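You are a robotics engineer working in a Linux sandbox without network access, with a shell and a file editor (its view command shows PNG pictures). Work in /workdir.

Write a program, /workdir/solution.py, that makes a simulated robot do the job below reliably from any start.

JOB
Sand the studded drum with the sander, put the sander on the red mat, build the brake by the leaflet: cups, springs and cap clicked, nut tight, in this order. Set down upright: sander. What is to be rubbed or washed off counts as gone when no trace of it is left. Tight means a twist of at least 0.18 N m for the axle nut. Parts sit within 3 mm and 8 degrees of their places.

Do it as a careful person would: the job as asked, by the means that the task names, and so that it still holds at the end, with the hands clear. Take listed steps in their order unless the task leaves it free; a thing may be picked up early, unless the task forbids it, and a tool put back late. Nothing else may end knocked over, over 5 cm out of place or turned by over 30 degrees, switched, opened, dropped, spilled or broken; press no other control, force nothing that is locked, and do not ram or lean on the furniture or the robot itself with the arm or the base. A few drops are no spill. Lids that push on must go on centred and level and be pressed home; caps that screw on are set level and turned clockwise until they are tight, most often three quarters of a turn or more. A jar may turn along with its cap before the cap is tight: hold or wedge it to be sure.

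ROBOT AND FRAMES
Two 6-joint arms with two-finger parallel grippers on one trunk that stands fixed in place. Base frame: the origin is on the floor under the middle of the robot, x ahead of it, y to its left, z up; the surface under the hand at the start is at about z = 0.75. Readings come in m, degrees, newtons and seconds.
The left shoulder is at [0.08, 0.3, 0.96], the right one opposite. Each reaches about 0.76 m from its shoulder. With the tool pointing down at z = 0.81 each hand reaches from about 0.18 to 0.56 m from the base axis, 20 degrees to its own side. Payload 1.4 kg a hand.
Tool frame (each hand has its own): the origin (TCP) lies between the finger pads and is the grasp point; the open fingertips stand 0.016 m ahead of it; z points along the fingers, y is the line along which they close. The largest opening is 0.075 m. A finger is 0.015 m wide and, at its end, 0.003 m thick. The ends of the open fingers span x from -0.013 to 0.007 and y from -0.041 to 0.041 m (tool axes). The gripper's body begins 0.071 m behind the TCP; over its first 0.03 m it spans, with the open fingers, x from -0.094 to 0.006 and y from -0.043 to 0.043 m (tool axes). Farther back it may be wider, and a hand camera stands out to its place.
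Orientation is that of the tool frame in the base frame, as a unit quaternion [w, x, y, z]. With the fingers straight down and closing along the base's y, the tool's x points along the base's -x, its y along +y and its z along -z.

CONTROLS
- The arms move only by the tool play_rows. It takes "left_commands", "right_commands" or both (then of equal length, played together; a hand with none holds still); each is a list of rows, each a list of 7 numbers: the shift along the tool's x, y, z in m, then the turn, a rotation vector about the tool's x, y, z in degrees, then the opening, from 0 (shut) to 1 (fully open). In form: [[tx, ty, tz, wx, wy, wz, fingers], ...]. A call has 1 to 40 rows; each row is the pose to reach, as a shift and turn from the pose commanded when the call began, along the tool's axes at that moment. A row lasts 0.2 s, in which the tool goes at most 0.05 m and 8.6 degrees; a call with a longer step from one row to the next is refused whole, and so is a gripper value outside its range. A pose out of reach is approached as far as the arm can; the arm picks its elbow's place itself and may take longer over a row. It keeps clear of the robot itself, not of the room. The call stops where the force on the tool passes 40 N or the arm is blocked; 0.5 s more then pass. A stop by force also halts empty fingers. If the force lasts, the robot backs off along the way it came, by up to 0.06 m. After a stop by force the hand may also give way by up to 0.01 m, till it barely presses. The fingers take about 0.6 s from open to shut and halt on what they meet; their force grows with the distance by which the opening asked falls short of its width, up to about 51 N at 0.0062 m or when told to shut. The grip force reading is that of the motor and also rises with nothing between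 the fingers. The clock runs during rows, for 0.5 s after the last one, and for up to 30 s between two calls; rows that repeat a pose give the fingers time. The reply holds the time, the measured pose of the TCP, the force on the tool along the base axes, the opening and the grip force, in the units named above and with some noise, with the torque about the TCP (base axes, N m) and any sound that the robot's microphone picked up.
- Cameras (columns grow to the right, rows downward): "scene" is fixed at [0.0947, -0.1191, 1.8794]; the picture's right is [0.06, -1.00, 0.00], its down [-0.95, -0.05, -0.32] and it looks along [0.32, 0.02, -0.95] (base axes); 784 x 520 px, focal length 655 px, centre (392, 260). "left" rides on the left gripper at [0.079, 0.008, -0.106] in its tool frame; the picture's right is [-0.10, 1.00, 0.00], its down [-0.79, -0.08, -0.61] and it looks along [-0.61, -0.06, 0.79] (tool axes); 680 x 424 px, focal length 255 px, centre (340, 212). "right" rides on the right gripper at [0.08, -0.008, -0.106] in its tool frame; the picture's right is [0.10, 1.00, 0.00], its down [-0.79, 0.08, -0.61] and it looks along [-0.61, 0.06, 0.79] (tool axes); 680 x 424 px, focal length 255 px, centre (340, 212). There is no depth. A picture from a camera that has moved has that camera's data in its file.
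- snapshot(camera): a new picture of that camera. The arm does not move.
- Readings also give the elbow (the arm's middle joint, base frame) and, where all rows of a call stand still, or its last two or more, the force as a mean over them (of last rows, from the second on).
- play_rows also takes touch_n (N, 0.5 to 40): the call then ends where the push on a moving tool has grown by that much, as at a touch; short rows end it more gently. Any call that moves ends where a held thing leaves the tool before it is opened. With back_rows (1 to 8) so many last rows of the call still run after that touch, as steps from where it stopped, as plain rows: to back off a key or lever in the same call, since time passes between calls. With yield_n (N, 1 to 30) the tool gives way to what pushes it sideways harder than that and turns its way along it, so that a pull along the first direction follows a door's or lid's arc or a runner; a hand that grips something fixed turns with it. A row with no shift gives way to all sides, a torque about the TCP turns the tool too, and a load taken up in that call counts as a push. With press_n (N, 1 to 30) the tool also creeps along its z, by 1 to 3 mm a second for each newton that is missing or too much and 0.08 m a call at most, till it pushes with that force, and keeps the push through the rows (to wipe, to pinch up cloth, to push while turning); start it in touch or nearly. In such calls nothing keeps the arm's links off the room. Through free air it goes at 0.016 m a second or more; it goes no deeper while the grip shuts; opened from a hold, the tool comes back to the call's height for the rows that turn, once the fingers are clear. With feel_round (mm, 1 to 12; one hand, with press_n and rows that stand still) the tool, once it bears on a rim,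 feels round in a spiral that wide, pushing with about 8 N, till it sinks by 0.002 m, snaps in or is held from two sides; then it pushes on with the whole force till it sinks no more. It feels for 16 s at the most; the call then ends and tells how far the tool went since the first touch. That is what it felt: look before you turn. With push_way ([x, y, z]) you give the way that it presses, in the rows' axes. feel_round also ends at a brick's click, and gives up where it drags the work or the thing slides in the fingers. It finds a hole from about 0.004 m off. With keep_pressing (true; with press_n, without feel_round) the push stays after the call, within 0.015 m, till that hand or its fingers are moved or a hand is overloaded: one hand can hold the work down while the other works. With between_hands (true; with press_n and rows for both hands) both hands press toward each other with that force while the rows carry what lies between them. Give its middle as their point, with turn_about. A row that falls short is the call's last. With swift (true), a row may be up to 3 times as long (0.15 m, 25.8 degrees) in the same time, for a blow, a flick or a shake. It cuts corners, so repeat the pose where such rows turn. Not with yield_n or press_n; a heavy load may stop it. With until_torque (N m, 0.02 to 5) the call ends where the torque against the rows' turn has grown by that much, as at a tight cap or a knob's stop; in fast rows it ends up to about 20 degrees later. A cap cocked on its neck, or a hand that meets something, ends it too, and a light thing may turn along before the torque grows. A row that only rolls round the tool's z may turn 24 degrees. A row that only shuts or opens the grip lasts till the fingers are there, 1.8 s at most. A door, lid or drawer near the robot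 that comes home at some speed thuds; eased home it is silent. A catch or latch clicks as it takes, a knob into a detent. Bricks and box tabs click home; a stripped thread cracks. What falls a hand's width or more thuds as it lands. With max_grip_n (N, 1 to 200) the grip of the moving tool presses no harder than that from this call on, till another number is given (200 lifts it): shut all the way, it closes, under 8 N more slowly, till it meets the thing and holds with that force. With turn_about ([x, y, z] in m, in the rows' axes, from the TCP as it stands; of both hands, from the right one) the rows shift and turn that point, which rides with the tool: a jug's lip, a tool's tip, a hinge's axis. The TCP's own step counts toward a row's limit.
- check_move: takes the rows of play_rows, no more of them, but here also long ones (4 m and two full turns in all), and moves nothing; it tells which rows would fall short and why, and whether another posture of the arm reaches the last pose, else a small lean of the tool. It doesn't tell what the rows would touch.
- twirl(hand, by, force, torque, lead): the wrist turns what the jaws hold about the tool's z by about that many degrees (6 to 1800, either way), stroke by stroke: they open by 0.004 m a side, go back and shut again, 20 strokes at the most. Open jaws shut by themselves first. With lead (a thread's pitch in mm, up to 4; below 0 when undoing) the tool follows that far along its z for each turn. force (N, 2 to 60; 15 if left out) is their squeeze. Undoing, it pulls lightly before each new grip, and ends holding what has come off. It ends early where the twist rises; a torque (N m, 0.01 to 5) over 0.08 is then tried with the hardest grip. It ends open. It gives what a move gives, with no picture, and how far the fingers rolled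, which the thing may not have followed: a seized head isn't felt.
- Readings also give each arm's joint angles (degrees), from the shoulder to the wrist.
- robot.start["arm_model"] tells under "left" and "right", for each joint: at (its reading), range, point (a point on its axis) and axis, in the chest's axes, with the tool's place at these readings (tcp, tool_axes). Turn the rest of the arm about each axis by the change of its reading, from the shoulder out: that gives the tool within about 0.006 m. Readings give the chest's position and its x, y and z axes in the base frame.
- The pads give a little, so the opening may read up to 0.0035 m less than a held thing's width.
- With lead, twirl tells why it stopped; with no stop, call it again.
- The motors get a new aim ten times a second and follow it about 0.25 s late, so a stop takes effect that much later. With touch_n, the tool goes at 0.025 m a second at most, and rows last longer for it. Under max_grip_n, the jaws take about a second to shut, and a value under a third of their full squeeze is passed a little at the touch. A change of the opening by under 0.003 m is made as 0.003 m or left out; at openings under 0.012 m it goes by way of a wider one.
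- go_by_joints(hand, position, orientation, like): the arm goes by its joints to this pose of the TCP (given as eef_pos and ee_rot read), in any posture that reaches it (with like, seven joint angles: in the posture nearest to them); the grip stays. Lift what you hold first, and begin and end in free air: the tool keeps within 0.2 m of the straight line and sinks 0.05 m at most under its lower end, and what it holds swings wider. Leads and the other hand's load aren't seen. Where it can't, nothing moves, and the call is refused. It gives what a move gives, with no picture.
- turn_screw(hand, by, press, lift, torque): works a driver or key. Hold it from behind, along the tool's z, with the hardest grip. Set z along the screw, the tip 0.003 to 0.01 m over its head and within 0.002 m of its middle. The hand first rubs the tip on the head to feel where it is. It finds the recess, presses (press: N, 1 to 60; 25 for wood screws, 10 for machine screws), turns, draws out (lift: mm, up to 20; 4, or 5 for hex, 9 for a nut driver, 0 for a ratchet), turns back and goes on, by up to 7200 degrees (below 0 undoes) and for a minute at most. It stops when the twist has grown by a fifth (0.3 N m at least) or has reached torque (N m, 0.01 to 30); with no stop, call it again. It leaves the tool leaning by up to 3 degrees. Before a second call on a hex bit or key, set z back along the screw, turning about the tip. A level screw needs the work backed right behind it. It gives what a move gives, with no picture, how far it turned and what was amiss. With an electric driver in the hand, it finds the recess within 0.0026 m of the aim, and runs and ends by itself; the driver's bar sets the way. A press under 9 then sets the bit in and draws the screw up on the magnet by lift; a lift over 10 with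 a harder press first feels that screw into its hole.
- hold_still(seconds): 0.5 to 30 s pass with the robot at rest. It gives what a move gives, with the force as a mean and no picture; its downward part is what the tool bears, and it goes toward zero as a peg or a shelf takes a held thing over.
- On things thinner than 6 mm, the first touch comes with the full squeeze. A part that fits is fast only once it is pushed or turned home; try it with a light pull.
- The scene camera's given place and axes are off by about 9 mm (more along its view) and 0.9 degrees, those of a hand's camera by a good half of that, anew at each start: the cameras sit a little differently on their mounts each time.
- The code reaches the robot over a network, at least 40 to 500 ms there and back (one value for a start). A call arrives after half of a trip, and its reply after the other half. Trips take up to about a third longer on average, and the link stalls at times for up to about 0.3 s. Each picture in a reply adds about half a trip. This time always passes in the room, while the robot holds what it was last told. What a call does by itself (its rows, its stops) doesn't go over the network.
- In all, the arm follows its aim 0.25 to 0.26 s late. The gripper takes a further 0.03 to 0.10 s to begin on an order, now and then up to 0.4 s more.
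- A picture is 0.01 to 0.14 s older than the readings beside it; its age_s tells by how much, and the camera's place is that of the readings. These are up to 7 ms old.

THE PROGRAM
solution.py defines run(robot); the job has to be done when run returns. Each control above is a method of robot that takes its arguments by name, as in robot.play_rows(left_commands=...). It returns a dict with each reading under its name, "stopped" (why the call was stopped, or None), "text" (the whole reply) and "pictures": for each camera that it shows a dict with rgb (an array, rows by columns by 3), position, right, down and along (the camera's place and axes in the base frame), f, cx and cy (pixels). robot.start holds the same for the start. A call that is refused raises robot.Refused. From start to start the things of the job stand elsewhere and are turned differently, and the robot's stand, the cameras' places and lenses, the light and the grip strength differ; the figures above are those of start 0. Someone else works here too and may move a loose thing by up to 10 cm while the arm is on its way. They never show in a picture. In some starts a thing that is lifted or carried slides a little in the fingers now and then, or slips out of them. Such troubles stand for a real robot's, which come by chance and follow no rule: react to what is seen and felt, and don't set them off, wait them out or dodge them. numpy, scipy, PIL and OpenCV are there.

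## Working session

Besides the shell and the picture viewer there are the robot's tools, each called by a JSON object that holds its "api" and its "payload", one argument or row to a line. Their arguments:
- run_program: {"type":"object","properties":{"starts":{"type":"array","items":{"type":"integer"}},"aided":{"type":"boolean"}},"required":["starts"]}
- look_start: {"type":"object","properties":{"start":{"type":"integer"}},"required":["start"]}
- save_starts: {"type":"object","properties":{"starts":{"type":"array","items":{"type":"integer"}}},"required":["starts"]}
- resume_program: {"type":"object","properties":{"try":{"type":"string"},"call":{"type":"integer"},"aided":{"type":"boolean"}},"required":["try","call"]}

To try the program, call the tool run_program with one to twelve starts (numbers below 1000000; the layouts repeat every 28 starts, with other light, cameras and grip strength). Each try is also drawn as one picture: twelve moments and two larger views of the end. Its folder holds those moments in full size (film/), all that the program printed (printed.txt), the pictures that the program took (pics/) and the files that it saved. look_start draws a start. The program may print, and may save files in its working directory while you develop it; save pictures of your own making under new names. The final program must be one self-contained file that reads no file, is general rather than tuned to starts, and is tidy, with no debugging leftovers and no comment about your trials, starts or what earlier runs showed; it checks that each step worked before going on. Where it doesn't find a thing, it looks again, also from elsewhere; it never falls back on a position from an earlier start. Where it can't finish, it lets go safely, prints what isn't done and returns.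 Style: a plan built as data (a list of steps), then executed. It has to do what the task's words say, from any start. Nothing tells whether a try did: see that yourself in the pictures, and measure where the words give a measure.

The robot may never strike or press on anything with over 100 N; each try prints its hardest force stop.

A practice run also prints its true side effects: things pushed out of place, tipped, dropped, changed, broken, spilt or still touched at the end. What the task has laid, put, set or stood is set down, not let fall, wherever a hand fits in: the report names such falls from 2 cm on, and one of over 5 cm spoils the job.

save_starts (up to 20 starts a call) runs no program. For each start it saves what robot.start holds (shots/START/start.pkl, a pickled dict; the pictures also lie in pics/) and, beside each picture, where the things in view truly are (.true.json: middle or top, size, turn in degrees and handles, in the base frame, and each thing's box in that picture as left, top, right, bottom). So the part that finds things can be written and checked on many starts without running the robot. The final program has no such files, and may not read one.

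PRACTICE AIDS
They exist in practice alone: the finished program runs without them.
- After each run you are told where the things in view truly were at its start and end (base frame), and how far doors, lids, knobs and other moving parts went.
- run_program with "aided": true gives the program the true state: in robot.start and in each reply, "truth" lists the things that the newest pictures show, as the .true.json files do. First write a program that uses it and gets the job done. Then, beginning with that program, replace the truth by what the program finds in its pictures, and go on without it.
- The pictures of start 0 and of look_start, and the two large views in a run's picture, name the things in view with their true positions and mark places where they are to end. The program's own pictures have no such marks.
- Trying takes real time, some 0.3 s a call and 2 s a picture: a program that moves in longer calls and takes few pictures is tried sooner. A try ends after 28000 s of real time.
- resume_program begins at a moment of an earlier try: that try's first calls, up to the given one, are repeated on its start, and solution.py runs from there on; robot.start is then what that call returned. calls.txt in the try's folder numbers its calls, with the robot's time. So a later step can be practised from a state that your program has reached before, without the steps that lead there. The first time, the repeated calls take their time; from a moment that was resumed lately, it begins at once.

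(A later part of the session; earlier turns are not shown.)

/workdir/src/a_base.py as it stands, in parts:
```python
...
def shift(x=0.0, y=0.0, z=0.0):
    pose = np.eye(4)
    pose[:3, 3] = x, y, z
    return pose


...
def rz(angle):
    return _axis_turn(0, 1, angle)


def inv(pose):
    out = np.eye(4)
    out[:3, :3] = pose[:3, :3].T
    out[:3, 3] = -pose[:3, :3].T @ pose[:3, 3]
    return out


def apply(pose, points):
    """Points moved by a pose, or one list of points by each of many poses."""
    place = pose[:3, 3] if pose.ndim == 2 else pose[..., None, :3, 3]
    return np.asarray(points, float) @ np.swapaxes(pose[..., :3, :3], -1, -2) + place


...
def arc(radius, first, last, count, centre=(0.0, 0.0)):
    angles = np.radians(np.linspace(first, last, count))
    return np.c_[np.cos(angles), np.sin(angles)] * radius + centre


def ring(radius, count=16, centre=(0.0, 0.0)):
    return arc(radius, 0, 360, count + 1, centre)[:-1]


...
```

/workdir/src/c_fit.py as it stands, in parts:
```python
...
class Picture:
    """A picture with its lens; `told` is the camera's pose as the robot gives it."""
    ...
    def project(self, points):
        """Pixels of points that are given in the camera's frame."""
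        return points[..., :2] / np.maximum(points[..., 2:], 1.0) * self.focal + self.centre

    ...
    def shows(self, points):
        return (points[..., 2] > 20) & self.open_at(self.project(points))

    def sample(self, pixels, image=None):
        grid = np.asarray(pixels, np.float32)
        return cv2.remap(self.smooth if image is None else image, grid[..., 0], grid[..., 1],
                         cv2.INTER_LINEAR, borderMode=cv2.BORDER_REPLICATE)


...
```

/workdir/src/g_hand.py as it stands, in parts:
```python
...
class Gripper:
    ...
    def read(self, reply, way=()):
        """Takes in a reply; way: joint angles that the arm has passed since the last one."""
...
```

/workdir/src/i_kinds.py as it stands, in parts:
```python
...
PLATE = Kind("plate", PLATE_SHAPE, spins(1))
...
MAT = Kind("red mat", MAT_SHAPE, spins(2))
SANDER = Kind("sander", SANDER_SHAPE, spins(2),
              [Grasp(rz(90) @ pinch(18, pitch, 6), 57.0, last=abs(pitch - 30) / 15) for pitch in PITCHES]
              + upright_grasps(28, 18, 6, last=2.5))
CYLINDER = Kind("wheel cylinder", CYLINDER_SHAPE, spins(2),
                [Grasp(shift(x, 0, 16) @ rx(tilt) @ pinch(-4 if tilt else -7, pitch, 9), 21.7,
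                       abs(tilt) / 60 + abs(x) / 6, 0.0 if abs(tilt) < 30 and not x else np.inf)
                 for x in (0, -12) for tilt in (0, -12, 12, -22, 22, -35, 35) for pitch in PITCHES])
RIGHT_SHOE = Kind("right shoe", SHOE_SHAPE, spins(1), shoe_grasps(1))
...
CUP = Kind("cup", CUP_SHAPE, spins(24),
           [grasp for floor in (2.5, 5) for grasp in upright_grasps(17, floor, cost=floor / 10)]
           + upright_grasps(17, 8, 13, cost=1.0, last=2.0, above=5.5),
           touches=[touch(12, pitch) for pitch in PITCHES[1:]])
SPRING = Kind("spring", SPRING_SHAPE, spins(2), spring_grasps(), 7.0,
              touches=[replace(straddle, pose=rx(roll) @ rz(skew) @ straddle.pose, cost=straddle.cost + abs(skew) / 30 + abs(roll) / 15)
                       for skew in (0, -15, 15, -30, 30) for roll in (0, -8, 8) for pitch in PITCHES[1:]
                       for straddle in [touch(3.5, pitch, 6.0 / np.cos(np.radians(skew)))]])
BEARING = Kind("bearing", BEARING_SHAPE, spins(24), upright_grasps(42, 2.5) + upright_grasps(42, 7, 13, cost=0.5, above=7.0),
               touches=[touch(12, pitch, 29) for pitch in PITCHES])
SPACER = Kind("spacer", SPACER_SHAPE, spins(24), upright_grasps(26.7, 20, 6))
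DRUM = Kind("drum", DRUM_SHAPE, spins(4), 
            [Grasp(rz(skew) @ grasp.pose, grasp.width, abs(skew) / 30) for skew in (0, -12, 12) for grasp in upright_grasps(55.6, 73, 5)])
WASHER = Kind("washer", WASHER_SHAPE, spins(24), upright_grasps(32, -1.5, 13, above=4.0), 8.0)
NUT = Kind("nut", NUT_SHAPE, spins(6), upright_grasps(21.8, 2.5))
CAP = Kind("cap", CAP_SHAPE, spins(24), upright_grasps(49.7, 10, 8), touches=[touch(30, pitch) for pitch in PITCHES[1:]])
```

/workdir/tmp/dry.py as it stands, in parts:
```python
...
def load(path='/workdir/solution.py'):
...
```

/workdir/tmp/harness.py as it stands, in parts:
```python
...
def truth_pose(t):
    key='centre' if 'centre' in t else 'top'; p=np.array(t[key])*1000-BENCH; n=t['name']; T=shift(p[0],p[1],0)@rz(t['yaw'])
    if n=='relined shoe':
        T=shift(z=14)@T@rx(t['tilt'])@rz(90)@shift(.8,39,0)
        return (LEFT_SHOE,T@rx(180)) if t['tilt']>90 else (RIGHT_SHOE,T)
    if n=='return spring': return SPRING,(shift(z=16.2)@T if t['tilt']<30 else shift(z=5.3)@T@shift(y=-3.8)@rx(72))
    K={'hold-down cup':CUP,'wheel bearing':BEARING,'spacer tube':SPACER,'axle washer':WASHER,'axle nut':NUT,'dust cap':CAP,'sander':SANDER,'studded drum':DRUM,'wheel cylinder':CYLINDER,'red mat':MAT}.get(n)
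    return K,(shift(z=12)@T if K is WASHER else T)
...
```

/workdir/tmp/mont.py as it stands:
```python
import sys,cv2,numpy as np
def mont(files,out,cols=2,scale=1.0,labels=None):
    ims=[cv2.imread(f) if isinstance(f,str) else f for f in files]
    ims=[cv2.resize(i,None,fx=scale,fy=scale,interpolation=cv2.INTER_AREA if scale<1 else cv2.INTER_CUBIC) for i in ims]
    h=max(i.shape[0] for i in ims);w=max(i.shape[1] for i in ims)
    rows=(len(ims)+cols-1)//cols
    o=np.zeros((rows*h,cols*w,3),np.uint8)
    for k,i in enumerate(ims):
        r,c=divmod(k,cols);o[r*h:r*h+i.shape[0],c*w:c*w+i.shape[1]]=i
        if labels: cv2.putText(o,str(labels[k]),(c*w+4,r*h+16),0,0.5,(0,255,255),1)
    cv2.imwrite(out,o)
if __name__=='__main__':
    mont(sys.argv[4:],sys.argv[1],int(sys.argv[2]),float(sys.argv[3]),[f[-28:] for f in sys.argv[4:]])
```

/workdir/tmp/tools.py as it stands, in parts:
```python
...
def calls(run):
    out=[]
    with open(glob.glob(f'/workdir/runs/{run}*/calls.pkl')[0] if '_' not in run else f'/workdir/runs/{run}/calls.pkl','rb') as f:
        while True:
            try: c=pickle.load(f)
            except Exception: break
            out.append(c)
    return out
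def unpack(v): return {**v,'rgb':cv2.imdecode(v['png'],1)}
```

{"api": "run_program", "payload": {
  "starts": [1,5,8,22,4,10,13,16,19,25,26,9],
  "aided": true
}}

```text
start 1: the program ran to its end; ended at 95 s after 51 calls; force stops 0; side effects: none; picture: runs/057_start1/film.png
truly, at the start (base frame, m): sander middle [0.335, -0.04, 0.768], turned -12.0 degrees; studded drum middle [0.565, -0.189, 0.798], turned -159.0 degrees; red mat top [0.36, -0.27, 0.755], turned -90.0 degrees; wheel cylinder middle [0.403, -0.074, 0.763], turned 101.0 degrees; relined shoe middle [0.43, 0.446, 0.764], turned 99.0 degrees; wheel bearing middle [0.452, 0.222, 0.756], turned 77.0 degrees; relined shoe middle [0.435, 0.317, 0.764], turned -92.0 degrees; wheel bearing middle [0.374, 0.11, 0.756], turned 39.0 degrees; spacer tube middle [0.3, 0.31, 0.772], turned -127.0 degrees; axle washer middle [0.365, 0.035, 0.763], turned -90.0 degrees; hold-down cup middle [0.31, 0.485, 0.756], turned -35.0 degrees; hold-down cup middle [0.336, 0.403, 0.756], turned 92.0 degrees; return spring middle [0.606, 0.207, 0.754], turned 10.0 degrees; return spring middle [0.738, 0.347, 0.754], turned -35.0 degrees; axle nut middle [0.432, -0.012, 0.756], turned -23.0 degrees; dust cap middle [0.599, 0.395, 0.765], turned 43.0 degrees
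truly, at the end (base frame, m): sander middle [0.335, -0.04, 0.768], turned -12.0 degrees; studded drum middle [0.565, -0.189, 0.798], turned -159.0 degrees; red mat top [0.36, -0.27, 0.755], turned -90.0 degrees; wheel cylinder middle [0.403, -0.074, 0.763], turned 101.0 degrees; relined shoe middle [0.43, 0.446, 0.764], turned 99.0 degrees; wheel bearing middle [0.452, 0.222, 0.756], turned 77.0 degrees; relined shoe middle [0.435, 0.317, 0.764], turned -92.0 degrees; wheel bearing middle [0.374, 0.11, 0.756], turned 39.0 degrees; spacer tube middle [0.3, 0.31, 0.772], turned -127.0 degrees; axle washer middle [0.365, 0.035, 0.763], turned -90.0 degrees; hold-down cup middle [0.31, 0.485, 0.756], turned -35.0 degrees; hold-down cup middle [0.336, 0.403, 0.756], turned 92.0 degrees; return spring middle [0.606, 0.207, 0.754], turned 10.0 degrees; return spring middle [0.738, 0.347, 0.754], turned -35.0 degrees; axle nut middle [0.432, -0.012, 0.756], turned -23.0 degrees; dust cap middle [0.599, 0.395, 0.765], turned 43.0 degrees

start 5: the program ran to its end; ended at 85 s after 51 calls; force stops 0; side effects: none; picture: runs/057_start5/film.png
truly, at the start (base frame, m): sander middle [0.331, -0.212, 0.768], turned -19.0 degrees; studded drum middle [0.573, -0.327, 0.798], turned -104.0 degrees; red mat top [0.36, -0.32, 0.755], turned -90.0 degrees; wheel cylinder middle [0.497, 0.185, 0.763], turned 38.0 degrees; relined shoe middle [0.434, 0.408, 0.764], turned 83.0 degrees; wheel bearing middle [0.406, 0.076, 0.756], turned 166.0 degrees; relined shoe middle [0.468, 0.292, 0.764], turned -115.0 degrees; wheel bearing middle [0.404, 0.175, 0.756], turned -71.0 degrees; spacer tube middle [0.308, 0.246, 0.772], turned 95.0 degrees; axle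 washer middle [0.365, -0.015, 0.763], turned -90.0 degrees; hold-down cup middle [0.368, 0.334, 0.756], turned -149.0 degrees; return spring middle [0.585, 0.22, 0.762], turned -90.0 degrees; return spring middle [0.648, 0.183, 0.754], turned 56.0 degrees; axle nut middle [0.391, -0.14, 0.756], turned -106.0 degrees; dust cap middle [0.711, 0.34, 0.765], turned 123.0 degrees; cork-lined disc middle [0.455, -0.55, 0.819], turned 0.0 degrees
truly, at the end (base frame, m): sander middle [0.331, -0.212, 0.768], turned -19.0 degrees; studded drum middle [0.573, -0.327, 0.798], turned -104.0 degrees; red mat top [0.36, -0.32, 0.755], turned -90.0 degrees; wheel cylinder middle [0.497, 0.185, 0.763], turned 38.0 degrees; relined shoe middle [0.434, 0.408, 0.764], turned 83.0 degrees; wheel bearing middle [0.406, 0.076, 0.756], turned 166.0 degrees; relined shoe middle [0.468, 0.292, 0.764], turned -115.0 degrees; wheel bearing middle [0.404, 0.175, 0.756], turned -71.0 degrees; spacer tube middle [0.308, 0.246, 0.772], turned 95.0 degrees; axle washer middle [0.365, -0.015, 0.763], turned -90.0 degrees; hold-down cup middle [0.297, 0.437, 0.756], turned -68.0 degrees; hold-down cup middle [0.368, 0.334, 0.756], turned -149.0 degrees; return spring middle [0.585, 0.22, 0.762], turned -90.0 degrees; return spring middle [0.648, 0.183, 0.754], turned 56.0 degrees; axle nut middle [0.391, -0.14, 0.756], turned -106.0 degrees; dust cap middle [0.711, 0.34, 0.765], turned 123.0 degrees

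start 8: the program ran to its end; ended at 82 s after 51 calls; force stops 0; side effects: none; picture: runs/057_start8/film.png
truly, at the start (base frame, m): sander middle [0.327, -0.13, 0.768], turned -166.0 degrees; studded drum middle [0.518, -0.31, 0.798], turned 7.0 degrees; red mat top [0.31, -0.32, 0.755], turned -90.0 degrees; wheel cylinder middle [0.772, 0.255, 0.763], turned -157.0 degrees; relined shoe middle [0.452, 0.379, 0.764], turned 111.0 degrees; wheel bearing middle [0.279, 0.096, 0.756], turned -62.0 degrees; relined shoe middle [0.432, 0.153, 0.764], turned -82.0 degrees; wheel bearing middle [0.363, 0.069, 0.756], turned 17.0 degrees; spacer tube middle [0.34, -0.209, 0.772], turned 151.0 degrees; axle washer middle [0.315, -0.015, 0.763], turned -90.0 degrees; hold-down cup middle [0.331, 0.441, 0.756], turned 160.0 degrees; hold-down cup middle [0.432, 0.237, 0.756], turned 101.0 degrees; return spring middle [0.614, 0.287, 0.754], turned 171.0 degrees; return spring middle [0.588, 0.141, 0.754], turned -126.0 degrees; axle nut middle [0.395, -0.142, 0.756], turned -48.0 degrees; dust cap middle [0.706, 0.373, 0.765], turned 19.0 degrees
truly, at the end (base frame, m): sander middle [0.327, -0.13, 0.768], turned -166.0 degrees; studded drum middle [0.518, -0.31, 0.798], turned 7.0 degrees; red mat top [0.31, -0.32, 0.755], turned -90.0 degrees; wheel cylinder middle [0.772, 0.255, 0.763], turned -157.0 degrees; relined shoe middle [0.452, 0.379, 0.764], turned 111.0 degrees; wheel bearing middle [0.279, 0.096, 0.756], turned -62.0 degrees; relined shoe middle [0.432, 0.153, 0.764], turned -82.0 degrees; wheel bearing middle [0.363, 0.069, 0.756], turned 17.0 degrees; spacer tube middle [0.34, -0.209, 0.772], turned 151.0 degrees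; hold-down cup middle [0.331, 0.441, 0.756], turned 160.0 degrees; hold-down cup middle [0.432, 0.237, 0.756], turned 101.0 degrees; return spring middle [0.614, 0.287, 0.754], turned 171.0 degrees; return spring middle [0.588, 0.141, 0.754], turned -126.0 degrees; dust cap middle [0.706, 0.373, 0.765], turned 19.0 degrees; cork-lined disc middle [0.405, -0.58, 0.819], turned 0.0 degrees; cork-lined disc middle [0.405, -0.61, 0.819], turned 0.0 degrees

start 22: the program ran to its end; ended at 84 s after 47 calls; force stops 0; side effects: none; picture: runs/057_start22/film.png
truly, at the start (base frame, m): sander middle [0.449, 0.123, 0.768], turned 72.0 degrees; studded drum middle [0.663, 0.164, 0.798], turned -116.0 degrees; red mat top [0.552, 0.028, 0.755], turned -45.0 degrees; wheel cylinder middle [0.526, 0.51, 0.763], turned -19.0 degrees; relined shoe middle [0.15, 0.602, 0.764], turned 123.0 degrees; wheel bearing middle [0.278, 0.352, 0.756], turned -47.0 degrees; relined shoe middle [0.188, 0.48, 0.764], turned -42.0 degrees; wheel bearing middle [0.391, 0.201, 0.756], turned -54.0 degrees; spacer tube middle [0.338, 0.503, 0.772], turned 101.0 degrees; axle washer middle [0.339, 0.247, 0.763], turned -45.0 degrees; hold-down cup middle [0.075, 0.45, 0.756], turned -132.0 degrees; hold-down cup middle [0.05, 0.511, 0.756], turned 41.0 degrees; return spring middle [0.329, 0.569, 0.762], turned -45.0 degrees; return spring middle [0.354, 0.662, 0.754], turned -159.0 degrees; axle nut middle [0.431, 0.254, 0.756], turned -145.0 degrees; dust cap middle [0.31, 0.737, 0.765], turned -36.0 degrees
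truly, at the end (base frame, m): sander middle [0.449, 0.123, 0.768], turned 72.0 degrees; studded drum middle [0.663, 0.164, 0.798], turned -116.0 degrees; red mat top [0.552, 0.028, 0.755], turned -45.0 degrees; wheel cylinder middle [0.526, 0.51, 0.763], turned -19.0 degrees; relined shoe middle [0.15, 0.602, 0.764], turned 123.0 degrees; wheel bearing middle [0.278, 0.352, 0.756], turned -47.0 degrees; relined shoe middle [0.188, 0.48, 0.764], turned -42.0 degrees; wheel bearing middle [0.391, 0.201, 0.756], turned -54.0 degrees; spacer tube middle [0.338, 0.503, 0.772], turned 101.0 degrees; axle washer middle [0.339, 0.247, 0.763], turned -45.0 degrees; return spring middle [0.329, 0.569, 0.762], turned -45.0 degrees; return spring middle [0.354, 0.662, 0.754], turned -159.0 degrees; axle nut middle [0.431, 0.254, 0.756], turned -145.0 degrees; dust cap middle [0.31, 0.737, 0.765], turned -36.0 degrees; brake leaflet middle [0.666, 0.608, 0.883], turned -46.0 degrees

start 4: the program ran to its end; ended at 85 s after 45 calls; force stops 0; side effects: none; picture: runs/057_start4/film.png
truly, at the start (base frame, m): sander middle [0.358, -0.043, 0.768], turned -68.0 degrees; studded drum middle [0.544, -0.273, 0.798], turned 36.0 degrees; red mat top [0.41, -0.22, 0.755], turned -90.0 degrees; wheel cylinder middle [0.39, 0.324, 0.763], turned 3.0 degrees; relined shoe middle [0.528, 0.503, 0.764], turned 96.0 degrees; wheel bearing middle [0.36, 0.486, 0.756], turned 12.0 degrees; relined shoe middle [0.498, 0.281, 0.764], turned 2.0 degrees; wheel bearing middle [0.36, 0.151, 0.756], turned 179.0 degrees; spacer tube middle [0.589, -0.022, 0.772], turned -118.0 degrees; axle washer middle [0.415, 0.085, 0.763], turned -90.0 degrees; hold-down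 cup middle [0.454, 0.414, 0.756], turned -64.0 degrees; hold-down cup middle [0.363, 0.398, 0.756], turned 105.0 degrees; return spring middle [0.651, 0.357, 0.754], turned -7.0 degrees; return spring middle [0.68, 0.239, 0.754], turned 98.0 degrees; axle nut middle [0.419, 0.01, 0.756], turned -68.0 degrees; dust cap middle [0.769, 0.375, 0.765], turned 109.0 degrees
truly, at the end (base frame, m): studded drum middle [0.544, -0.273, 0.798], turned 36.0 degrees; red mat top [0.41, -0.22, 0.755], turned -90.0 degrees; wheel cylinder middle [0.39, 0.324, 0.763], turned 3.0 degrees; relined shoe middle [0.528, 0.503, 0.764], turned 96.0 degrees; wheel bearing middle [0.36, 0.486, 0.756], turned 12.0 degrees; relined shoe middle [0.498, 0.281, 0.764], turned 2.0 degrees; wheel bearing middle [0.36, 0.151, 0.756], turned 179.0 degrees; spacer tube middle [0.589, -0.022, 0.772], turned -118.0 degrees; axle washer middle [0.415, 0.085, 0.763], turned -90.0 degrees; hold-down cup middle [0.454, 0.414, 0.756], turned -64.0 degrees; hold-down cup middle [0.363, 0.398, 0.756], turned 105.0 degrees; return spring middle [0.651, 0.357, 0.754], turned -7.0 degrees; return spring middle [0.68, 0.239, 0.754], turned 98.0 degrees; axle nut middle [0.419, 0.01, 0.756], turned -68.0 degrees; dust cap middle [0.769, 0.375, 0.765], turned 109.0 degrees; cork-lined disc middle [0.505, -0.57, 0.819], turned 0.0 degrees

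start 10: the program ran to its end; ended at 82 s after 49 calls; force stops 0; side effects: none; picture: runs/057_start10/film.png
truly, at the start (base frame, m): sander middle [0.375, -0.229, 0.768], turned -90.0 degrees; studded drum middle [0.531, -0.201, 0.798], turned 92.0 degrees; red mat top [0.31, -0.27, 0.755], turned -90.0 degrees; wheel cylinder middle [0.637, 0.17, 0.763], turned -38.0 degrees; relined shoe middle [0.46, 0.442, 0.764], turned 104.0 degrees; wheel bearing middle [0.288, 0.468, 0.756], turned -126.0 degrees; relined shoe middle [0.332, 0.164, 0.764], turned 49.0 degrees; spacer tube middle [0.368, 0.263, 0.772], turned -107.0 degrees; axle washer middle [0.315, 0.035, 0.763], turned -90.0 degrees; hold-down cup middle [0.379, 0.309, 0.756], turned 110.0 degrees; hold-down cup middle [0.296, 0.309, 0.756], turned -95.0 degrees; return spring middle [0.484, 0.254, 0.754], turned 122.0 degrees; return spring middle [0.601, 0.361, 0.754], turned 169.0 degrees; axle nut middle [0.38, -0.063, 0.756], turned 116.0 degrees; dust cap middle [0.769, 0.292, 0.765], turned -95.0 degrees; cork-lined disc middle [0.405, -0.5, 0.819], turned 0.0 degrees
truly, at the end (base frame, m): sander middle [0.375, -0.229, 0.768], turned -90.0 degrees; studded drum middle [0.531, -0.201, 0.798], turned 92.0 degrees; red mat top [0.31, -0.27, 0.755], turned -90.0 degrees; wheel cylinder middle [0.637, 0.17, 0.763], turned -38.0 degrees; relined shoe middle [0.46, 0.442, 0.764], turned 104.0 degrees; wheel bearing middle [0.288, 0.468, 0.756], turned -126.0 degrees; relined shoe middle [0.332, 0.164, 0.764], turned 49.0 degrees; wheel bearing middle [0.287, -0.043, 0.756], turned 63.0 degrees; spacer tube middle [0.368, 0.263, 0.772], turned -107.0 degrees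; axle washer middle [0.315, 0.035, 0.763], turned -90.0 degrees; hold-down cup middle [0.379, 0.309, 0.756], turned 110.0 degrees; hold-down cup middle [0.296, 0.309, 0.756], turned -95.0 degrees; return spring middle [0.484, 0.254, 0.754], turned 122.0 degrees; return spring middle [0.601, 0.361, 0.754], turned 169.0 degrees; axle nut middle [0.38, -0.063, 0.756], turned 116.0 degrees; dust cap middle [0.769, 0.292, 0.765], turned -95.0 degrees

start 13: the program ran to its end; ended at 88 s after 53 calls; force stops 0; side effects: none; picture: runs/057_start13/film.png
truly, at the start (base frame, m): sander middle [0.256, -0.091, 0.768], turned -95.0 degrees; studded drum middle [0.444, -0.17, 0.798], turned -126.0 degrees; red mat top [0.26, -0.22, 0.755], turned -90.0 degrees; wheel cylinder middle [0.216, 0.118, 0.763], turned -95.0 degrees; relined shoe middle [0.367, 0.498, 0.764], turned 70.0 degrees; wheel bearing middle [0.353, 0.383, 0.756], turned -139.0 degrees; relined shoe middle [0.297, 0.229, 0.764], turned -9.0 degrees; wheel bearing middle [0.252, 0.011, 0.756], turned 104.0 degrees; spacer tube middle [0.405, 0.001, 0.772], turned -6.0 degrees; axle washer middle [0.265, 0.085, 0.763], turned -90.0 degrees; hold-down cup middle [0.268, 0.478, 0.756], turned 1.0 degrees; hold-down cup middle [0.283, 0.359, 0.756], turned -146.0 degrees; return spring middle [0.427, 0.271, 0.754], turned 173.0 degrees; return spring middle [0.581, 0.201, 0.754], turned 72.0 degrees; axle nut middle [0.336, 0.056, 0.756], turned -11.0 degrees; dust cap middle [0.635, 0.478, 0.765], turned 108.0 degrees
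truly, at the end (base frame, m): sander middle [0.256, -0.091, 0.768], turned -95.0 degrees; studded drum middle [0.444, -0.17, 0.798], turned -126.0 degrees; red mat top [0.26, -0.22, 0.755], turned -90.0 degrees; wheel cylinder middle [0.216, 0.118, 0.763], turned -95.0 degrees; relined shoe middle [0.367, 0.498, 0.764], turned 70.0 degrees; wheel bearing middle [0.353, 0.383, 0.756], turned -139.0 degrees; relined shoe middle [0.297, 0.229, 0.764], turned -9.0 degrees; wheel bearing middle [0.252, 0.011, 0.756], turned 104.0 degrees; spacer tube middle [0.405, 0.001, 0.772], turned -6.0 degrees; axle washer middle [0.265, 0.085, 0.763], turned -90.0 degrees; hold-down cup middle [0.268, 0.478, 0.756], turned 1.0 degrees; hold-down cup middle [0.283, 0.359, 0.756], turned -146.0 degrees; return spring middle [0.427, 0.271, 0.754], turned 173.0 degrees; return spring middle [0.581, 0.201, 0.754], turned 72.0 degrees; axle nut middle [0.336, 0.056, 0.756], turned -11.0 degrees; dust cap middle [0.635, 0.478, 0.765], turned 108.0 degrees

start 16: the program ran to its end; ended at 88 s after 51 calls; force stops 0; side effects: none; picture: runs/057_start16/film.png
truly, at the start (base frame, m): sander middle [0.342, -0.094, 0.768], turned 43.0 degrees; studded drum middle [0.518, -0.207, 0.798], turned 66.0 degrees; red mat top [0.36, -0.27, 0.755], turned -90.0 degrees; wheel cylinder middle [0.79, 0.369, 0.763], turned 2.0 degrees; relined shoe middle [0.466, 0.467, 0.764], turned 92.0 degrees; wheel bearing middle [0.331, 0.099, 0.756], turned 155.0 degrees; relined shoe middle [0.444, 0.314, 0.764], turned -61.0 degrees; wheel bearing middle [0.358, 0.202, 0.756], turned 174.0 degrees; spacer tube middle [0.505, 0.2, 0.772], turned -92.0 degrees; axle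 washer middle [0.365, 0.035, 0.763], turned -90.0 degrees; hold-down cup middle [0.316, 0.385, 0.756], turned 2.0 degrees; hold-down cup middle [0.406, 0.215, 0.756], turned 176.0 degrees; return spring middle [0.587, 0.221, 0.754], turned 18.0 degrees; return spring middle [0.681, 0.127, 0.754], turned -93.0 degrees; axle nut middle [0.513, -0.045, 0.756], turned 81.0 degrees; dust cap middle [0.683, 0.387, 0.765], turned -53.0 degrees
truly, at the end (base frame, m): sander middle [0.342, -0.094, 0.768], turned 43.0 degrees; studded drum middle [0.518, -0.207, 0.798], turned 66.0 degrees; red mat top [0.36, -0.27, 0.755], turned -90.0 degrees; wheel cylinder middle [0.79, 0.369, 0.763], turned 2.0 degrees; relined shoe middle [0.466, 0.467, 0.764], turned 92.0 degrees; wheel bearing middle [0.331, 0.099, 0.756], turned 155.0 degrees; relined shoe middle [0.444, 0.314, 0.764], turned -61.0 degrees; wheel bearing middle [0.358, 0.202, 0.756], turned 174.0 degrees; spacer tube middle [0.505, 0.2, 0.772], turned -92.0 degrees; axle washer middle [0.365, 0.035, 0.763], turned -90.0 degrees; hold-down cup middle [0.316, 0.385, 0.756], turned 2.0 degrees; hold-down cup middle [0.406, 0.215, 0.756], turned 176.0 degrees; return spring middle [0.587, 0.221, 0.754], turned 18.0 degrees; return spring middle [0.681, 0.127, 0.754], turned -93.0 degrees; axle nut middle [0.513, -0.045, 0.756], turned 81.0 degrees; dust cap middle [0.683, 0.387, 0.765], turned -53.0 degrees

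start 19: the program ran to its end; ended at 95 s after 51 calls; force stops 0; side effects: none; picture: runs/057_start19/film.png
truly, at the start (base frame, m): sander middle [0.388, -0.052, 0.768], turned 132.0 degrees; studded drum middle [0.537, -0.225, 0.798], turned 85.0 degrees; red mat top [0.36, -0.27, 0.755], turned -90.0 degrees; wheel cylinder middle [0.522, 0.29, 0.763], turned -174.0 degrees; relined shoe middle [0.47, 0.421, 0.764], turned 90.0 degrees; wheel bearing middle [0.342, 0.123, 0.756], turned -11.0 degrees; relined shoe middle [0.329, 0.243, 0.764], turned -133.0 degrees; wheel bearing middle [0.325, 0.477, 0.756], turned 14.0 degrees; spacer tube middle [0.43, 0.076, 0.772], turned 62.0 degrees; axle washer middle [0.365, 0.035, 0.763], turned -90.0 degrees; hold-down cup middle [0.339, 0.342, 0.756], turned 64.0 degrees; hold-down cup middle [0.355, 0.391, 0.756], turned 131.0 degrees; return spring middle [0.585, 0.27, 0.762], turned -90.0 degrees; return spring middle [0.602, 0.391, 0.754], turned -169.0 degrees; axle nut middle [0.393, -0.13, 0.756], turned 36.0 degrees; dust cap middle [0.737, 0.352, 0.765], turned -58.0 degrees
truly, at the end (base frame, m): sander middle [0.388, -0.052, 0.768], turned 132.0 degrees; studded drum middle [0.537, -0.225, 0.798], turned 85.0 degrees; red mat top [0.36, -0.27, 0.755], turned -90.0 degrees; wheel cylinder middle [0.522, 0.29, 0.763], turned -174.0 degrees; relined shoe middle [0.47, 0.421, 0.764], turned 90.0 degrees; wheel bearing middle [0.342, 0.123, 0.756], turned -11.0 degrees; relined shoe middle [0.329, 0.243, 0.764], turned -133.0 degrees; wheel bearing middle [0.325, 0.477, 0.756], turned 14.0 degrees; spacer tube middle [0.43, 0.076, 0.772], turned 62.0 degrees; axle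 washer middle [0.365, 0.035, 0.763], turned -90.0 degrees; hold-down cup middle [0.339, 0.342, 0.756], turned 64.0 degrees; hold-down cup middle [0.355, 0.391, 0.756], turned 131.0 degrees; return spring middle [0.585, 0.27, 0.762], turned -90.0 degrees; return spring middle [0.602, 0.391, 0.754], turned -169.0 degrees; axle nut middle [0.393, -0.13, 0.756], turned 36.0 degrees; dust cap middle [0.737, 0.352, 0.765], turned -58.0 degrees

start 25: the program ran to its end; ended at 81 s after 45 calls; force stops 0; side effects: none; picture: runs/057_start25/film.png
truly, at the start (base frame, m): sander middle [0.34, -0.028, 0.768], turned -92.0 degrees; studded drum middle [0.517, -0.157, 0.798], turned 177.0 degrees; red mat top [0.36, -0.17, 0.755], turned -90.0 degrees; wheel cylinder middle [0.336, 0.418, 0.763], turned -85.0 degrees; relined shoe middle [0.434, 0.552, 0.764], turned 97.0 degrees; wheel bearing middle [0.403, 0.221, 0.756], turned -68.0 degrees; relined shoe middle [0.421, 0.342, 0.764], turned -179.0 degrees; wheel bearing middle [0.339, 0.305, 0.756], turned -155.0 degrees; spacer tube middle [0.685, 0.248, 0.772], turned -50.0 degrees; axle washer middle [0.365, 0.135, 0.763], turned -90.0 degrees; hold-down cup middle [0.359, 0.473, 0.756], turned 58.0 degrees; hold-down cup middle [0.426, 0.434, 0.756], turned 159.0 degrees; return spring middle [0.548, 0.442, 0.754], turned 15.0 degrees; return spring middle [0.708, 0.381, 0.754], turned -94.0 degrees; axle nut middle [0.426, 0.034, 0.756], turned -78.0 degrees; dust cap middle [0.667, 0.534, 0.765], turned 53.0 degrees
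truly, at the end (base frame, m): sander middle [0.34, -0.028, 0.768], turned -92.0 degrees; studded drum middle [0.517, -0.157, 0.798], turned 177.0 degrees; wheel cylinder middle [0.336, 0.418, 0.763], turned -85.0 degrees; relined shoe middle [0.434, 0.552, 0.764], turned 97.0 degrees; wheel bearing middle [0.403, 0.221, 0.756], turned -68.0 degrees; relined shoe middle [0.421, 0.342, 0.764], turned -179.0 degrees; wheel bearing middle [0.339, 0.305, 0.756], turned -155.0 degrees; spacer tube middle [0.685, 0.248, 0.772], turned -50.0 degrees; axle washer middle [0.365, 0.135, 0.763], turned -90.0 degrees; hold-down cup middle [0.359, 0.473, 0.756], turned 58.0 degrees; hold-down cup middle [0.426, 0.434, 0.756], turned 159.0 degrees; return spring middle [0.548, 0.442, 0.754], turned 15.0 degrees; return spring middle [0.708, 0.381, 0.754], turned -94.0 degrees; axle nut middle [0.426, 0.034, 0.756], turned -78.0 degrees; dust cap middle [0.667, 0.534, 0.765], turned 53.0 degrees; steel disc middle [0.455, -0.58, 0.818], turned 90.0 degrees

start 26: the program ran to its end; ended at 80 s after 51 calls; force stops 0; side effects: none; picture: runs/057_start26/film.png
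truly, at the start (base frame, m): sander middle [0.357, -0.212, 0.768], turned -152.0 degrees; studded drum middle [0.566, -0.295, 0.798], turned -1.0 degrees; red mat top [0.36, -0.32, 0.755], turned -90.0 degrees; wheel cylinder middle [0.781, 0.299, 0.763], turned -48.0 degrees; relined shoe middle [0.471, 0.394, 0.764], turned 107.0 degrees; wheel bearing middle [0.334, 0.26, 0.756], turned -3.0 degrees; relined shoe middle [0.45, 0.258, 0.764], turned -90.0 degrees; wheel bearing middle [0.348, 0.116, 0.756], turned -31.0 degrees; spacer tube middle [0.361, 0.324, 0.772], turned 168.0 degrees; axle washer middle [0.365, -0.015, 0.763], turned -90.0 degrees; hold-down cup middle [0.323, 0.395, 0.756], turned 93.0 degrees; hold-down cup middle [0.309, 0.325, 0.756], turned -139.0 degrees; return spring middle [0.585, 0.22, 0.762], turned -90.0 degrees; return spring middle [0.653, 0.12, 0.754], turned -36.0 degrees; axle nut middle [0.396, -0.103, 0.756], turned -164.0 degrees; dust cap middle [0.606, 0.357, 0.765], turned 50.0 degrees
truly, at the end (base frame, m): sander middle [0.357, -0.212, 0.768], turned -152.0 degrees; studded drum middle [0.566, -0.295, 0.798], turned -1.0 degrees; red mat top [0.36, -0.32, 0.755], turned -90.0 degrees; wheel cylinder middle [0.781, 0.299, 0.763], turned -48.0 degrees; relined shoe middle [0.471, 0.394, 0.764], turned 107.0 degrees; wheel bearing middle [0.334, 0.26, 0.756], turned -3.0 degrees; relined shoe middle [0.45, 0.258, 0.764], turned -90.0 degrees; wheel bearing middle [0.348, 0.116, 0.756], turned -31.0 degrees; spacer tube middle [0.361, 0.324, 0.772], turned 168.0 degrees; axle washer middle [0.365, -0.015, 0.763], turned -90.0 degrees; hold-down cup middle [0.323, 0.395, 0.756], turned 93.0 degrees; hold-down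 cup middle [0.309, 0.325, 0.756], turned -139.0 degrees; return spring middle [0.585, 0.22, 0.762], turned -90.0 degrees; return spring middle [0.653, 0.12, 0.754], turned -36.0 degrees; axle nut middle [0.396, -0.103, 0.756], turned -164.0 degrees; dust cap middle [0.606, 0.357, 0.765], turned 50.0 degrees

start 9: the program ran to its end; ended at 83 s after 51 calls; force stops 0; side effects: none; picture: runs/057_start9/film.png
truly, at the start (base frame, m): sander middle [0.325, -0.17, 0.768], turned -1.0 degrees; studded drum middle [0.511, -0.27, 0.798], turned -90.0 degrees; red mat top [0.31, -0.32, 0.755], turned -90.0 degrees; wheel cylinder middle [0.757, 0.262, 0.763], turned 131.0 degrees; relined shoe middle [0.438, 0.381, 0.764], turned 91.0 degrees; wheel bearing middle [0.464, 0.267, 0.756], turned 11.0 degrees; relined shoe middle [0.364, 0.144, 0.764], turned -84.0 degrees; wheel bearing middle [0.338, 0.287, 0.756], turned 98.0 degrees; spacer tube middle [0.28, 0.307, 0.772], turned -141.0 degrees; axle washer middle [0.315, -0.015, 0.763], turned -90.0 degrees; hold-down cup middle [0.335, 0.417, 0.756], turned -149.0 degrees; hold-down cup middle [0.353, 0.217, 0.756], turned 95.0 degrees; return spring middle [0.549, 0.322, 0.754], turned 123.0 degrees; axle nut middle [0.366, -0.085, 0.756], turned 124.0 degrees; dust cap middle [0.64, 0.38, 0.765], turned 82.0 degrees; cork-lined disc middle [0.405, -0.55, 0.819], turned 0.0 degrees
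truly, at the end (base frame, m): sander middle [0.325, -0.17, 0.768], turned -1.0 degrees; studded drum middle [0.511, -0.27, 0.798], turned -90.0 degrees; red mat top [0.31, -0.32, 0.755], turned -90.0 degrees; wheel cylinder middle [0.757, 0.262, 0.763], turned 131.0 degrees; relined shoe middle [0.438, 0.381, 0.764], turned 91.0 degrees; wheel bearing middle [0.464, 0.267, 0.756], turned 11.0 degrees; relined shoe middle [0.364, 0.144, 0.764], turned -84.0 degrees; wheel bearing middle [0.338, 0.287, 0.756], turned 98.0 degrees; spacer tube middle [0.28, 0.307, 0.772], turned -141.0 degrees; axle washer middle [0.315, -0.015, 0.763], turned -90.0 degrees; hold-down cup middle [0.335, 0.417, 0.756], turned -149.0 degrees; hold-down cup middle [0.353, 0.217, 0.756], turned 95.0 degrees; return spring middle [0.562, 0.146, 0.754], turned 151.0 degrees; return spring middle [0.549, 0.322, 0.754], turned 123.0 degrees; axle nut middle [0.366, -0.085, 0.756], turned 124.0 degrees; dust cap middle [0.64, 0.38, 0.765], turned 82.0 degrees
```

```bash
cd /workdir; grep -c BAD runs/057*/log.txt | tr '\n' ' '; grep -h -v -E 'look|   T|saved' runs/057*/log.txt | cut -c1-150; cat > tmp/sv.py <<'EOF'
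from tools import *
def survey(run):
    V=[]; last=None; cal=[]
    for name,kw,r in calls(run):
        if name in('snapshot','start'): last=r
        if name=='view':
            p=Picture(unpack(last['pictures'][kw['side']])); V.append(dict(kw,pic=p))
        if name=='cal': cal.append(dict(kw,pic=Picture(unpack(last['pictures'][kw['side']]))))
        if name=='truth': T=kw
    return V,cal,T
STARTS=[1,5,8,22,4,10,13,16,19,25,26,9]
EOF
grep -n "def calls" -A8 tmp/tools.py; tmp/e <<'EOF'
from sv import *
V,cal,T=survey('057_start13')
mont([cv2.resize(v['pic'].rgb[::-1,::-1,::-1],(400,250),interpolation=cv2.INTER_AREA) for v in V[1:]],'tmp/m1.png',4)
EOF
```

```text
runs/057_start1/log.txt:0 runs/057_start10/log.txt:0 runs/057_start13/log.txt:0 runs/057_start16/log.txt:0 runs/057_start19/log.txt:0 runs/057_start22/log.txt:6 runs/057_start25/log.txt:0 runs/057_start26/log.txt:0 runs/057_start4/log.txt:5 runs/057_start5/log.txt:0 runs/057_start8/log.txt:0 runs/057_start9/log.txt:0 [20] no free way for the left hand 310 130 225
[28] no free way for the left hand 310 400 225
52:def calls(run):
53-    out=[]
54-    with open(glob.glob(f'/workdir/runs/{run}*/calls.pkl')[0] if '_' not in run else f'/workdir/runs/{run}/calls.pkl','rb') as f:
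55-        while True:
56-            try: c=pickle.load(f)
57-            except Exception: break
58-            out.append(c)
59-    return out
60-def unpack(v): return {**v,'rgb':cv2.imdecode(v['png'],1)}
```

View /workdir/tmp/m1.png

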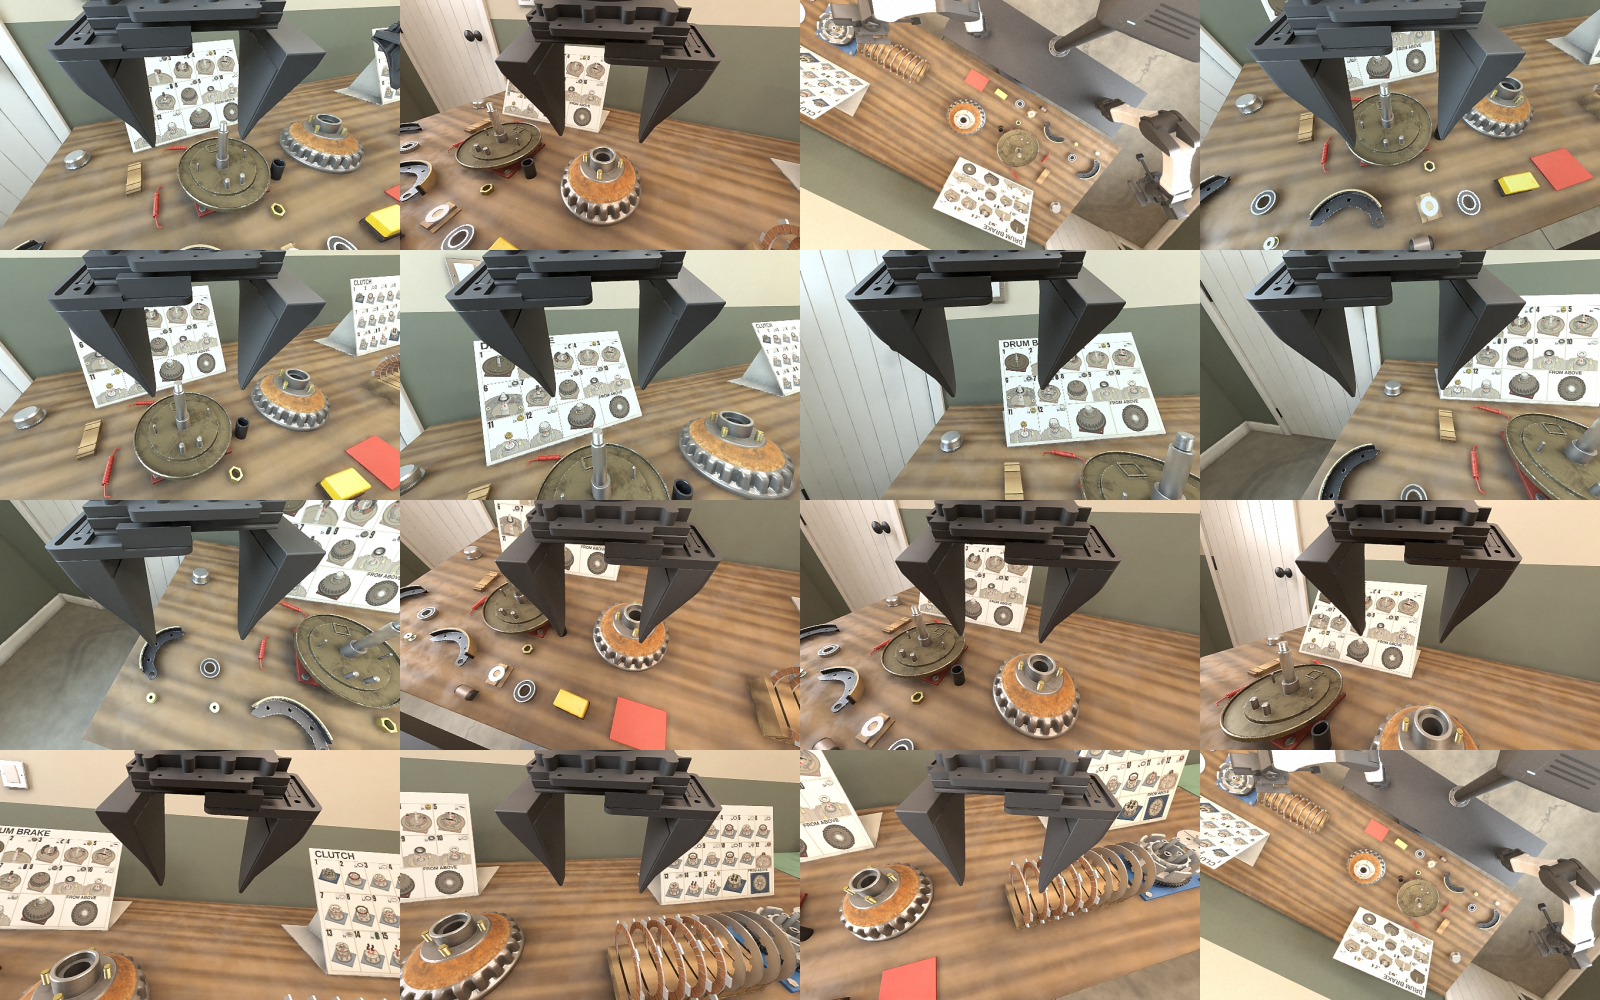

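```bash
cd /workdir; cat >> tmp/sv.py <<'EOF'
exec(open('tmp/harness.py').read().split('def truth_pose')[1].split('def save_state')[0].join(['def truth_pose','']))
def truths(T):
    out=[]
    for t in T['T']:
        K,P=truth_pose(t)
        if t['name']=='brake leaflet': K='leaflet'
        if K and not any(k is K and np.linalg.norm(p[:2,3]-P[:2,3])<8 for k,p in out): out.append((K,P))
    return out
def cover(pic,eye,faces):
    m=np.zeros(pic.rgb.shape[:2],np.uint8); f=apply(inv(eye),faces); f=f[(f[...,2]>5).all(1)]
    for t in pic.project(f).clip(-5000,5000).round().astype(np.int32): cv2.fillConvexPoly(m,t,1)
    return cv2.dilate(m,np.ones((9,9),np.uint8))
EOF
tmp/e <<'EOF'
from sv import *
import collections,pickle
def R(r,z,n=12): return np.c_[ring(r,n),np.full(n,z)]
def L(x,y,z): return np.array([(a,b,z) for a in x for b in y],float)
def A(r,z): return np.c_[arc(r,215,325,10),np.full(10,z)]
PR={PLATE:dict(top=np.r_[R(40,45),R(85,40)]),DRUM:dict(rust=R(62,56),top=R(42,66),ribs=R(84,35)),MAT:dict(top=L([-30,0,30],[-20,20],5)),SANDER:dict(top=L([-20,0,20],[-7,7],36)),
 RIGHT_SHOE:dict(web=A(57,0),lin=A(71,0)),CAP:dict(top=R(14,30),rim=R(24,15)),BEARING:dict(o=R(19.7,12),m=R(15.8,12),i=R(11.6,12),h=R(3,6)),CYLINDER:dict(b=L([-8,0,8],[-4,4],22),e=L([-16,16],[-3,3],18)),
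 SPACER:dict(a=np.r_[R(6,12,4),R(6,32,4)]),WASHER:dict(t=R(11.7,3)),SPRING:dict(c=L([-18,-9,0,9,18],[0],0)),NUT:dict(t=R(9.5,9,6)),CUP:dict(t=R(5,9,6))}
D=collections.defaultdict(list)
for s in STARTS:
    if s in(4,22): continue
    V,cal,T=survey(f'057_start{s}'); tr=truths(T)+[(PLATE,T['plate'])]
    for v in V:
        if v['tag'] not in('survey','scene'): continue
        p=v['pic']; p.blind=cover(p,v['eye'],v['hiders']); E=inv(v['eye'])
        g=apply(E@T['plate'],np.mgrid[-240:150:10,-450:380:10,0:1].reshape(3,-1).T); g=g[p.shows(g)]
        if len(g)<50: continue
        c=np.log(p.sample(p.project(g)[None])[0]+8); w=np.median(c,0); D['wood'].append(c[::10]-w); D['W'].append(w[None])
        for K,P in tr:
            for n,q in PR.get(K,{}).items():
                q=apply(E@P,q); 
                if p.shows(q).all() and np.linalg.norm(q[0])<(450 if v['side']!='scene' else 2000) and (v['eye'][2,3]/np.linalg.norm(q[0])>.55): D[K.name+' '+n].append(np.log(p.sample(p.project(q)[None])[0]+8)-w)
        q=apply(E@T['plate']@shift(70,200),L([-10,0,10],[-30,-10,10,30],10.7))
        if p.shows(q).all(): D['rack'].append(np.log(p.sample(p.project(q)[None])[0]+8)-w)
M=np.array([[1,1,1],[3,0,-3],[-1.5,3,-1.5]])/3
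for k,c in D.items():
    f=np.concatenate(c)@M.T; print(f'{k:18s}',len(c),*[np.percentile(f[:,i],[10,50,90]) for i in range(3)])
pickle.dump(dict(D),open('tmp/paints.pkl','wb'))
EOF
```

```text
wood               128 [-0.31  0.    0.21] [-0.22 -0.02  0.13] [-0.03 -0.    0.04]
W                  128 [4.79 4.92 5.04] [0.36 0.45 0.52] [0.02 0.03 0.05]
sander top         44 [0.13 0.37 0.44] [0.02 0.23 0.55] [0.18 0.26 0.36]
wheel cylinder b   28 [0.06 0.26 0.52] [-0.41 -0.21 -0.13] [-0.06 -0.05 -0.03]
wheel cylinder e   28 [-0.74 -0.29  0.4 ] [-0.39 -0.24 -0.07] [-0.06 -0.04 -0.02]
right shoe web     40 [-0.58 -0.45  0.16] [-0.47 -0.39 -0.25] [-0.05 -0.04  0.01]
right shoe lin     38 [-0.79 -0.23  0.45] [-0.42 -0.13  0.26] [-0.04  0.03  0.05]
bearing o          77 [-0.04  0.29  0.5 ] [-0.44 -0.36 -0.17] [-0.04 -0.02 -0.01]
bearing m          79 [-0.23  0.05  0.4 ] [-0.46 -0.39 -0.29] [-0.03 -0.03 -0.02]
bearing i          79 [-0.23  0.3   0.52] [-0.46 -0.38 -0.28] [-0.04 -0.03 -0.01]
bearing h          81 [-0.76 -0.6  -0.33] [-0.3  -0.15 -0.08] [-0.04 -0.03 -0.01]
spacer a           30 [-1.89 -1.09 -0.44] [-0.43 -0.25 -0.03] [-0.06 -0.04 -0.01]
washer t           48 [0.28 0.46 0.62] [-0.45 -0.37 -0.17] [-0.04 -0.02  0.  ]
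cup t              59 [0.07 0.37 0.6 ] [-0.42 -0.03  0.18] [-0.02  0.09  0.17]
nut t              53 [-0.22  0.2   0.4 ] [-0.17  0.04  0.22] [0.04 0.1  0.15]
plate top          29 [-0.32 -0.14  0.02] [-0.13 -0.04 -0.  ] [0.01 0.04 0.05]
rack               65 [-0.33  0.13  0.33] [-0.02  0.05  0.13] [-0.02  0.01  0.04]
spring c           48 [-0.48 -0.14  0.09] [0.24 0.53 0.7 ] [-0.37 -0.32 -0.26]
cap top            13 [0.21 0.36 0.51] [-0.4  -0.36 -0.32] [-0.03 -0.02 -0.  ]
cap rim            13 [-0.19  0.23  0.5 ] [-0.41 -0.33 -0.08] [-0.03 -0.01  0.01]
red mat top        26 [0.02 0.07 0.13] [0.27 0.38 0.44] [-0.29 -0.26 -0.22]
drum rust          33 [-0.22  0.05  0.26] [-0.27  0.28  0.46] [-0.02  0.01  0.05]
drum top           38 [-0.2   0.12  0.38] [-0.37 -0.25 -0.09] [-0.03 -0.02  0.03]
drum ribs          20 [-0.5  -0.08  0.29] [-0.36 -0.16  0.04] [-0.04 -0.02  0.01]
```

```bash
cd /workdir; python - <<'EOF'
import json,glob
for s in (22,5,1,13):
  for f in glob.glob(f'shots/{s}/pics/*scene.true.json'):
    J=json.load(open(f)); J=J if isinstance(J,list) else J.get('things',J)
    for t in J:
        if 'leaflet' in t['name']: print(s,t)
EOF
tmp/e <<'EOF'
from sv import *
ims=[]
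for s in (22,1,19):
    V,cal,T=survey(f'057_start{s}'); v=V[-1]; p=v['pic']
    t=[t for t in T['T'] if t['name']=='brake leaflet']
    if not t: continue
    P=truth_pose(t[0])[1]@rz(90); im=p.rgb[...,::-1].copy()
    pts=[(x,y,z) for y in(-210,210) for x,z in((-96,0),(0,265),(96,265),(96,0))]
    for q in p.project(apply(inv(v['eye'])@P,pts)): cv2.circle(im,tuple(q.round().astype(int).tolist()),3,(0,0,255),1)
    c=p.project(apply(inv(v['eye'])@P,[0,0,130.])).astype(int); im=cv2.getRectSubPix(im,(420,420),(float(c[0]),float(c[1]))); ims.append(im)
mont(ims,'tmp/m1.png',3)
EOF
```

```text
(no output)
```

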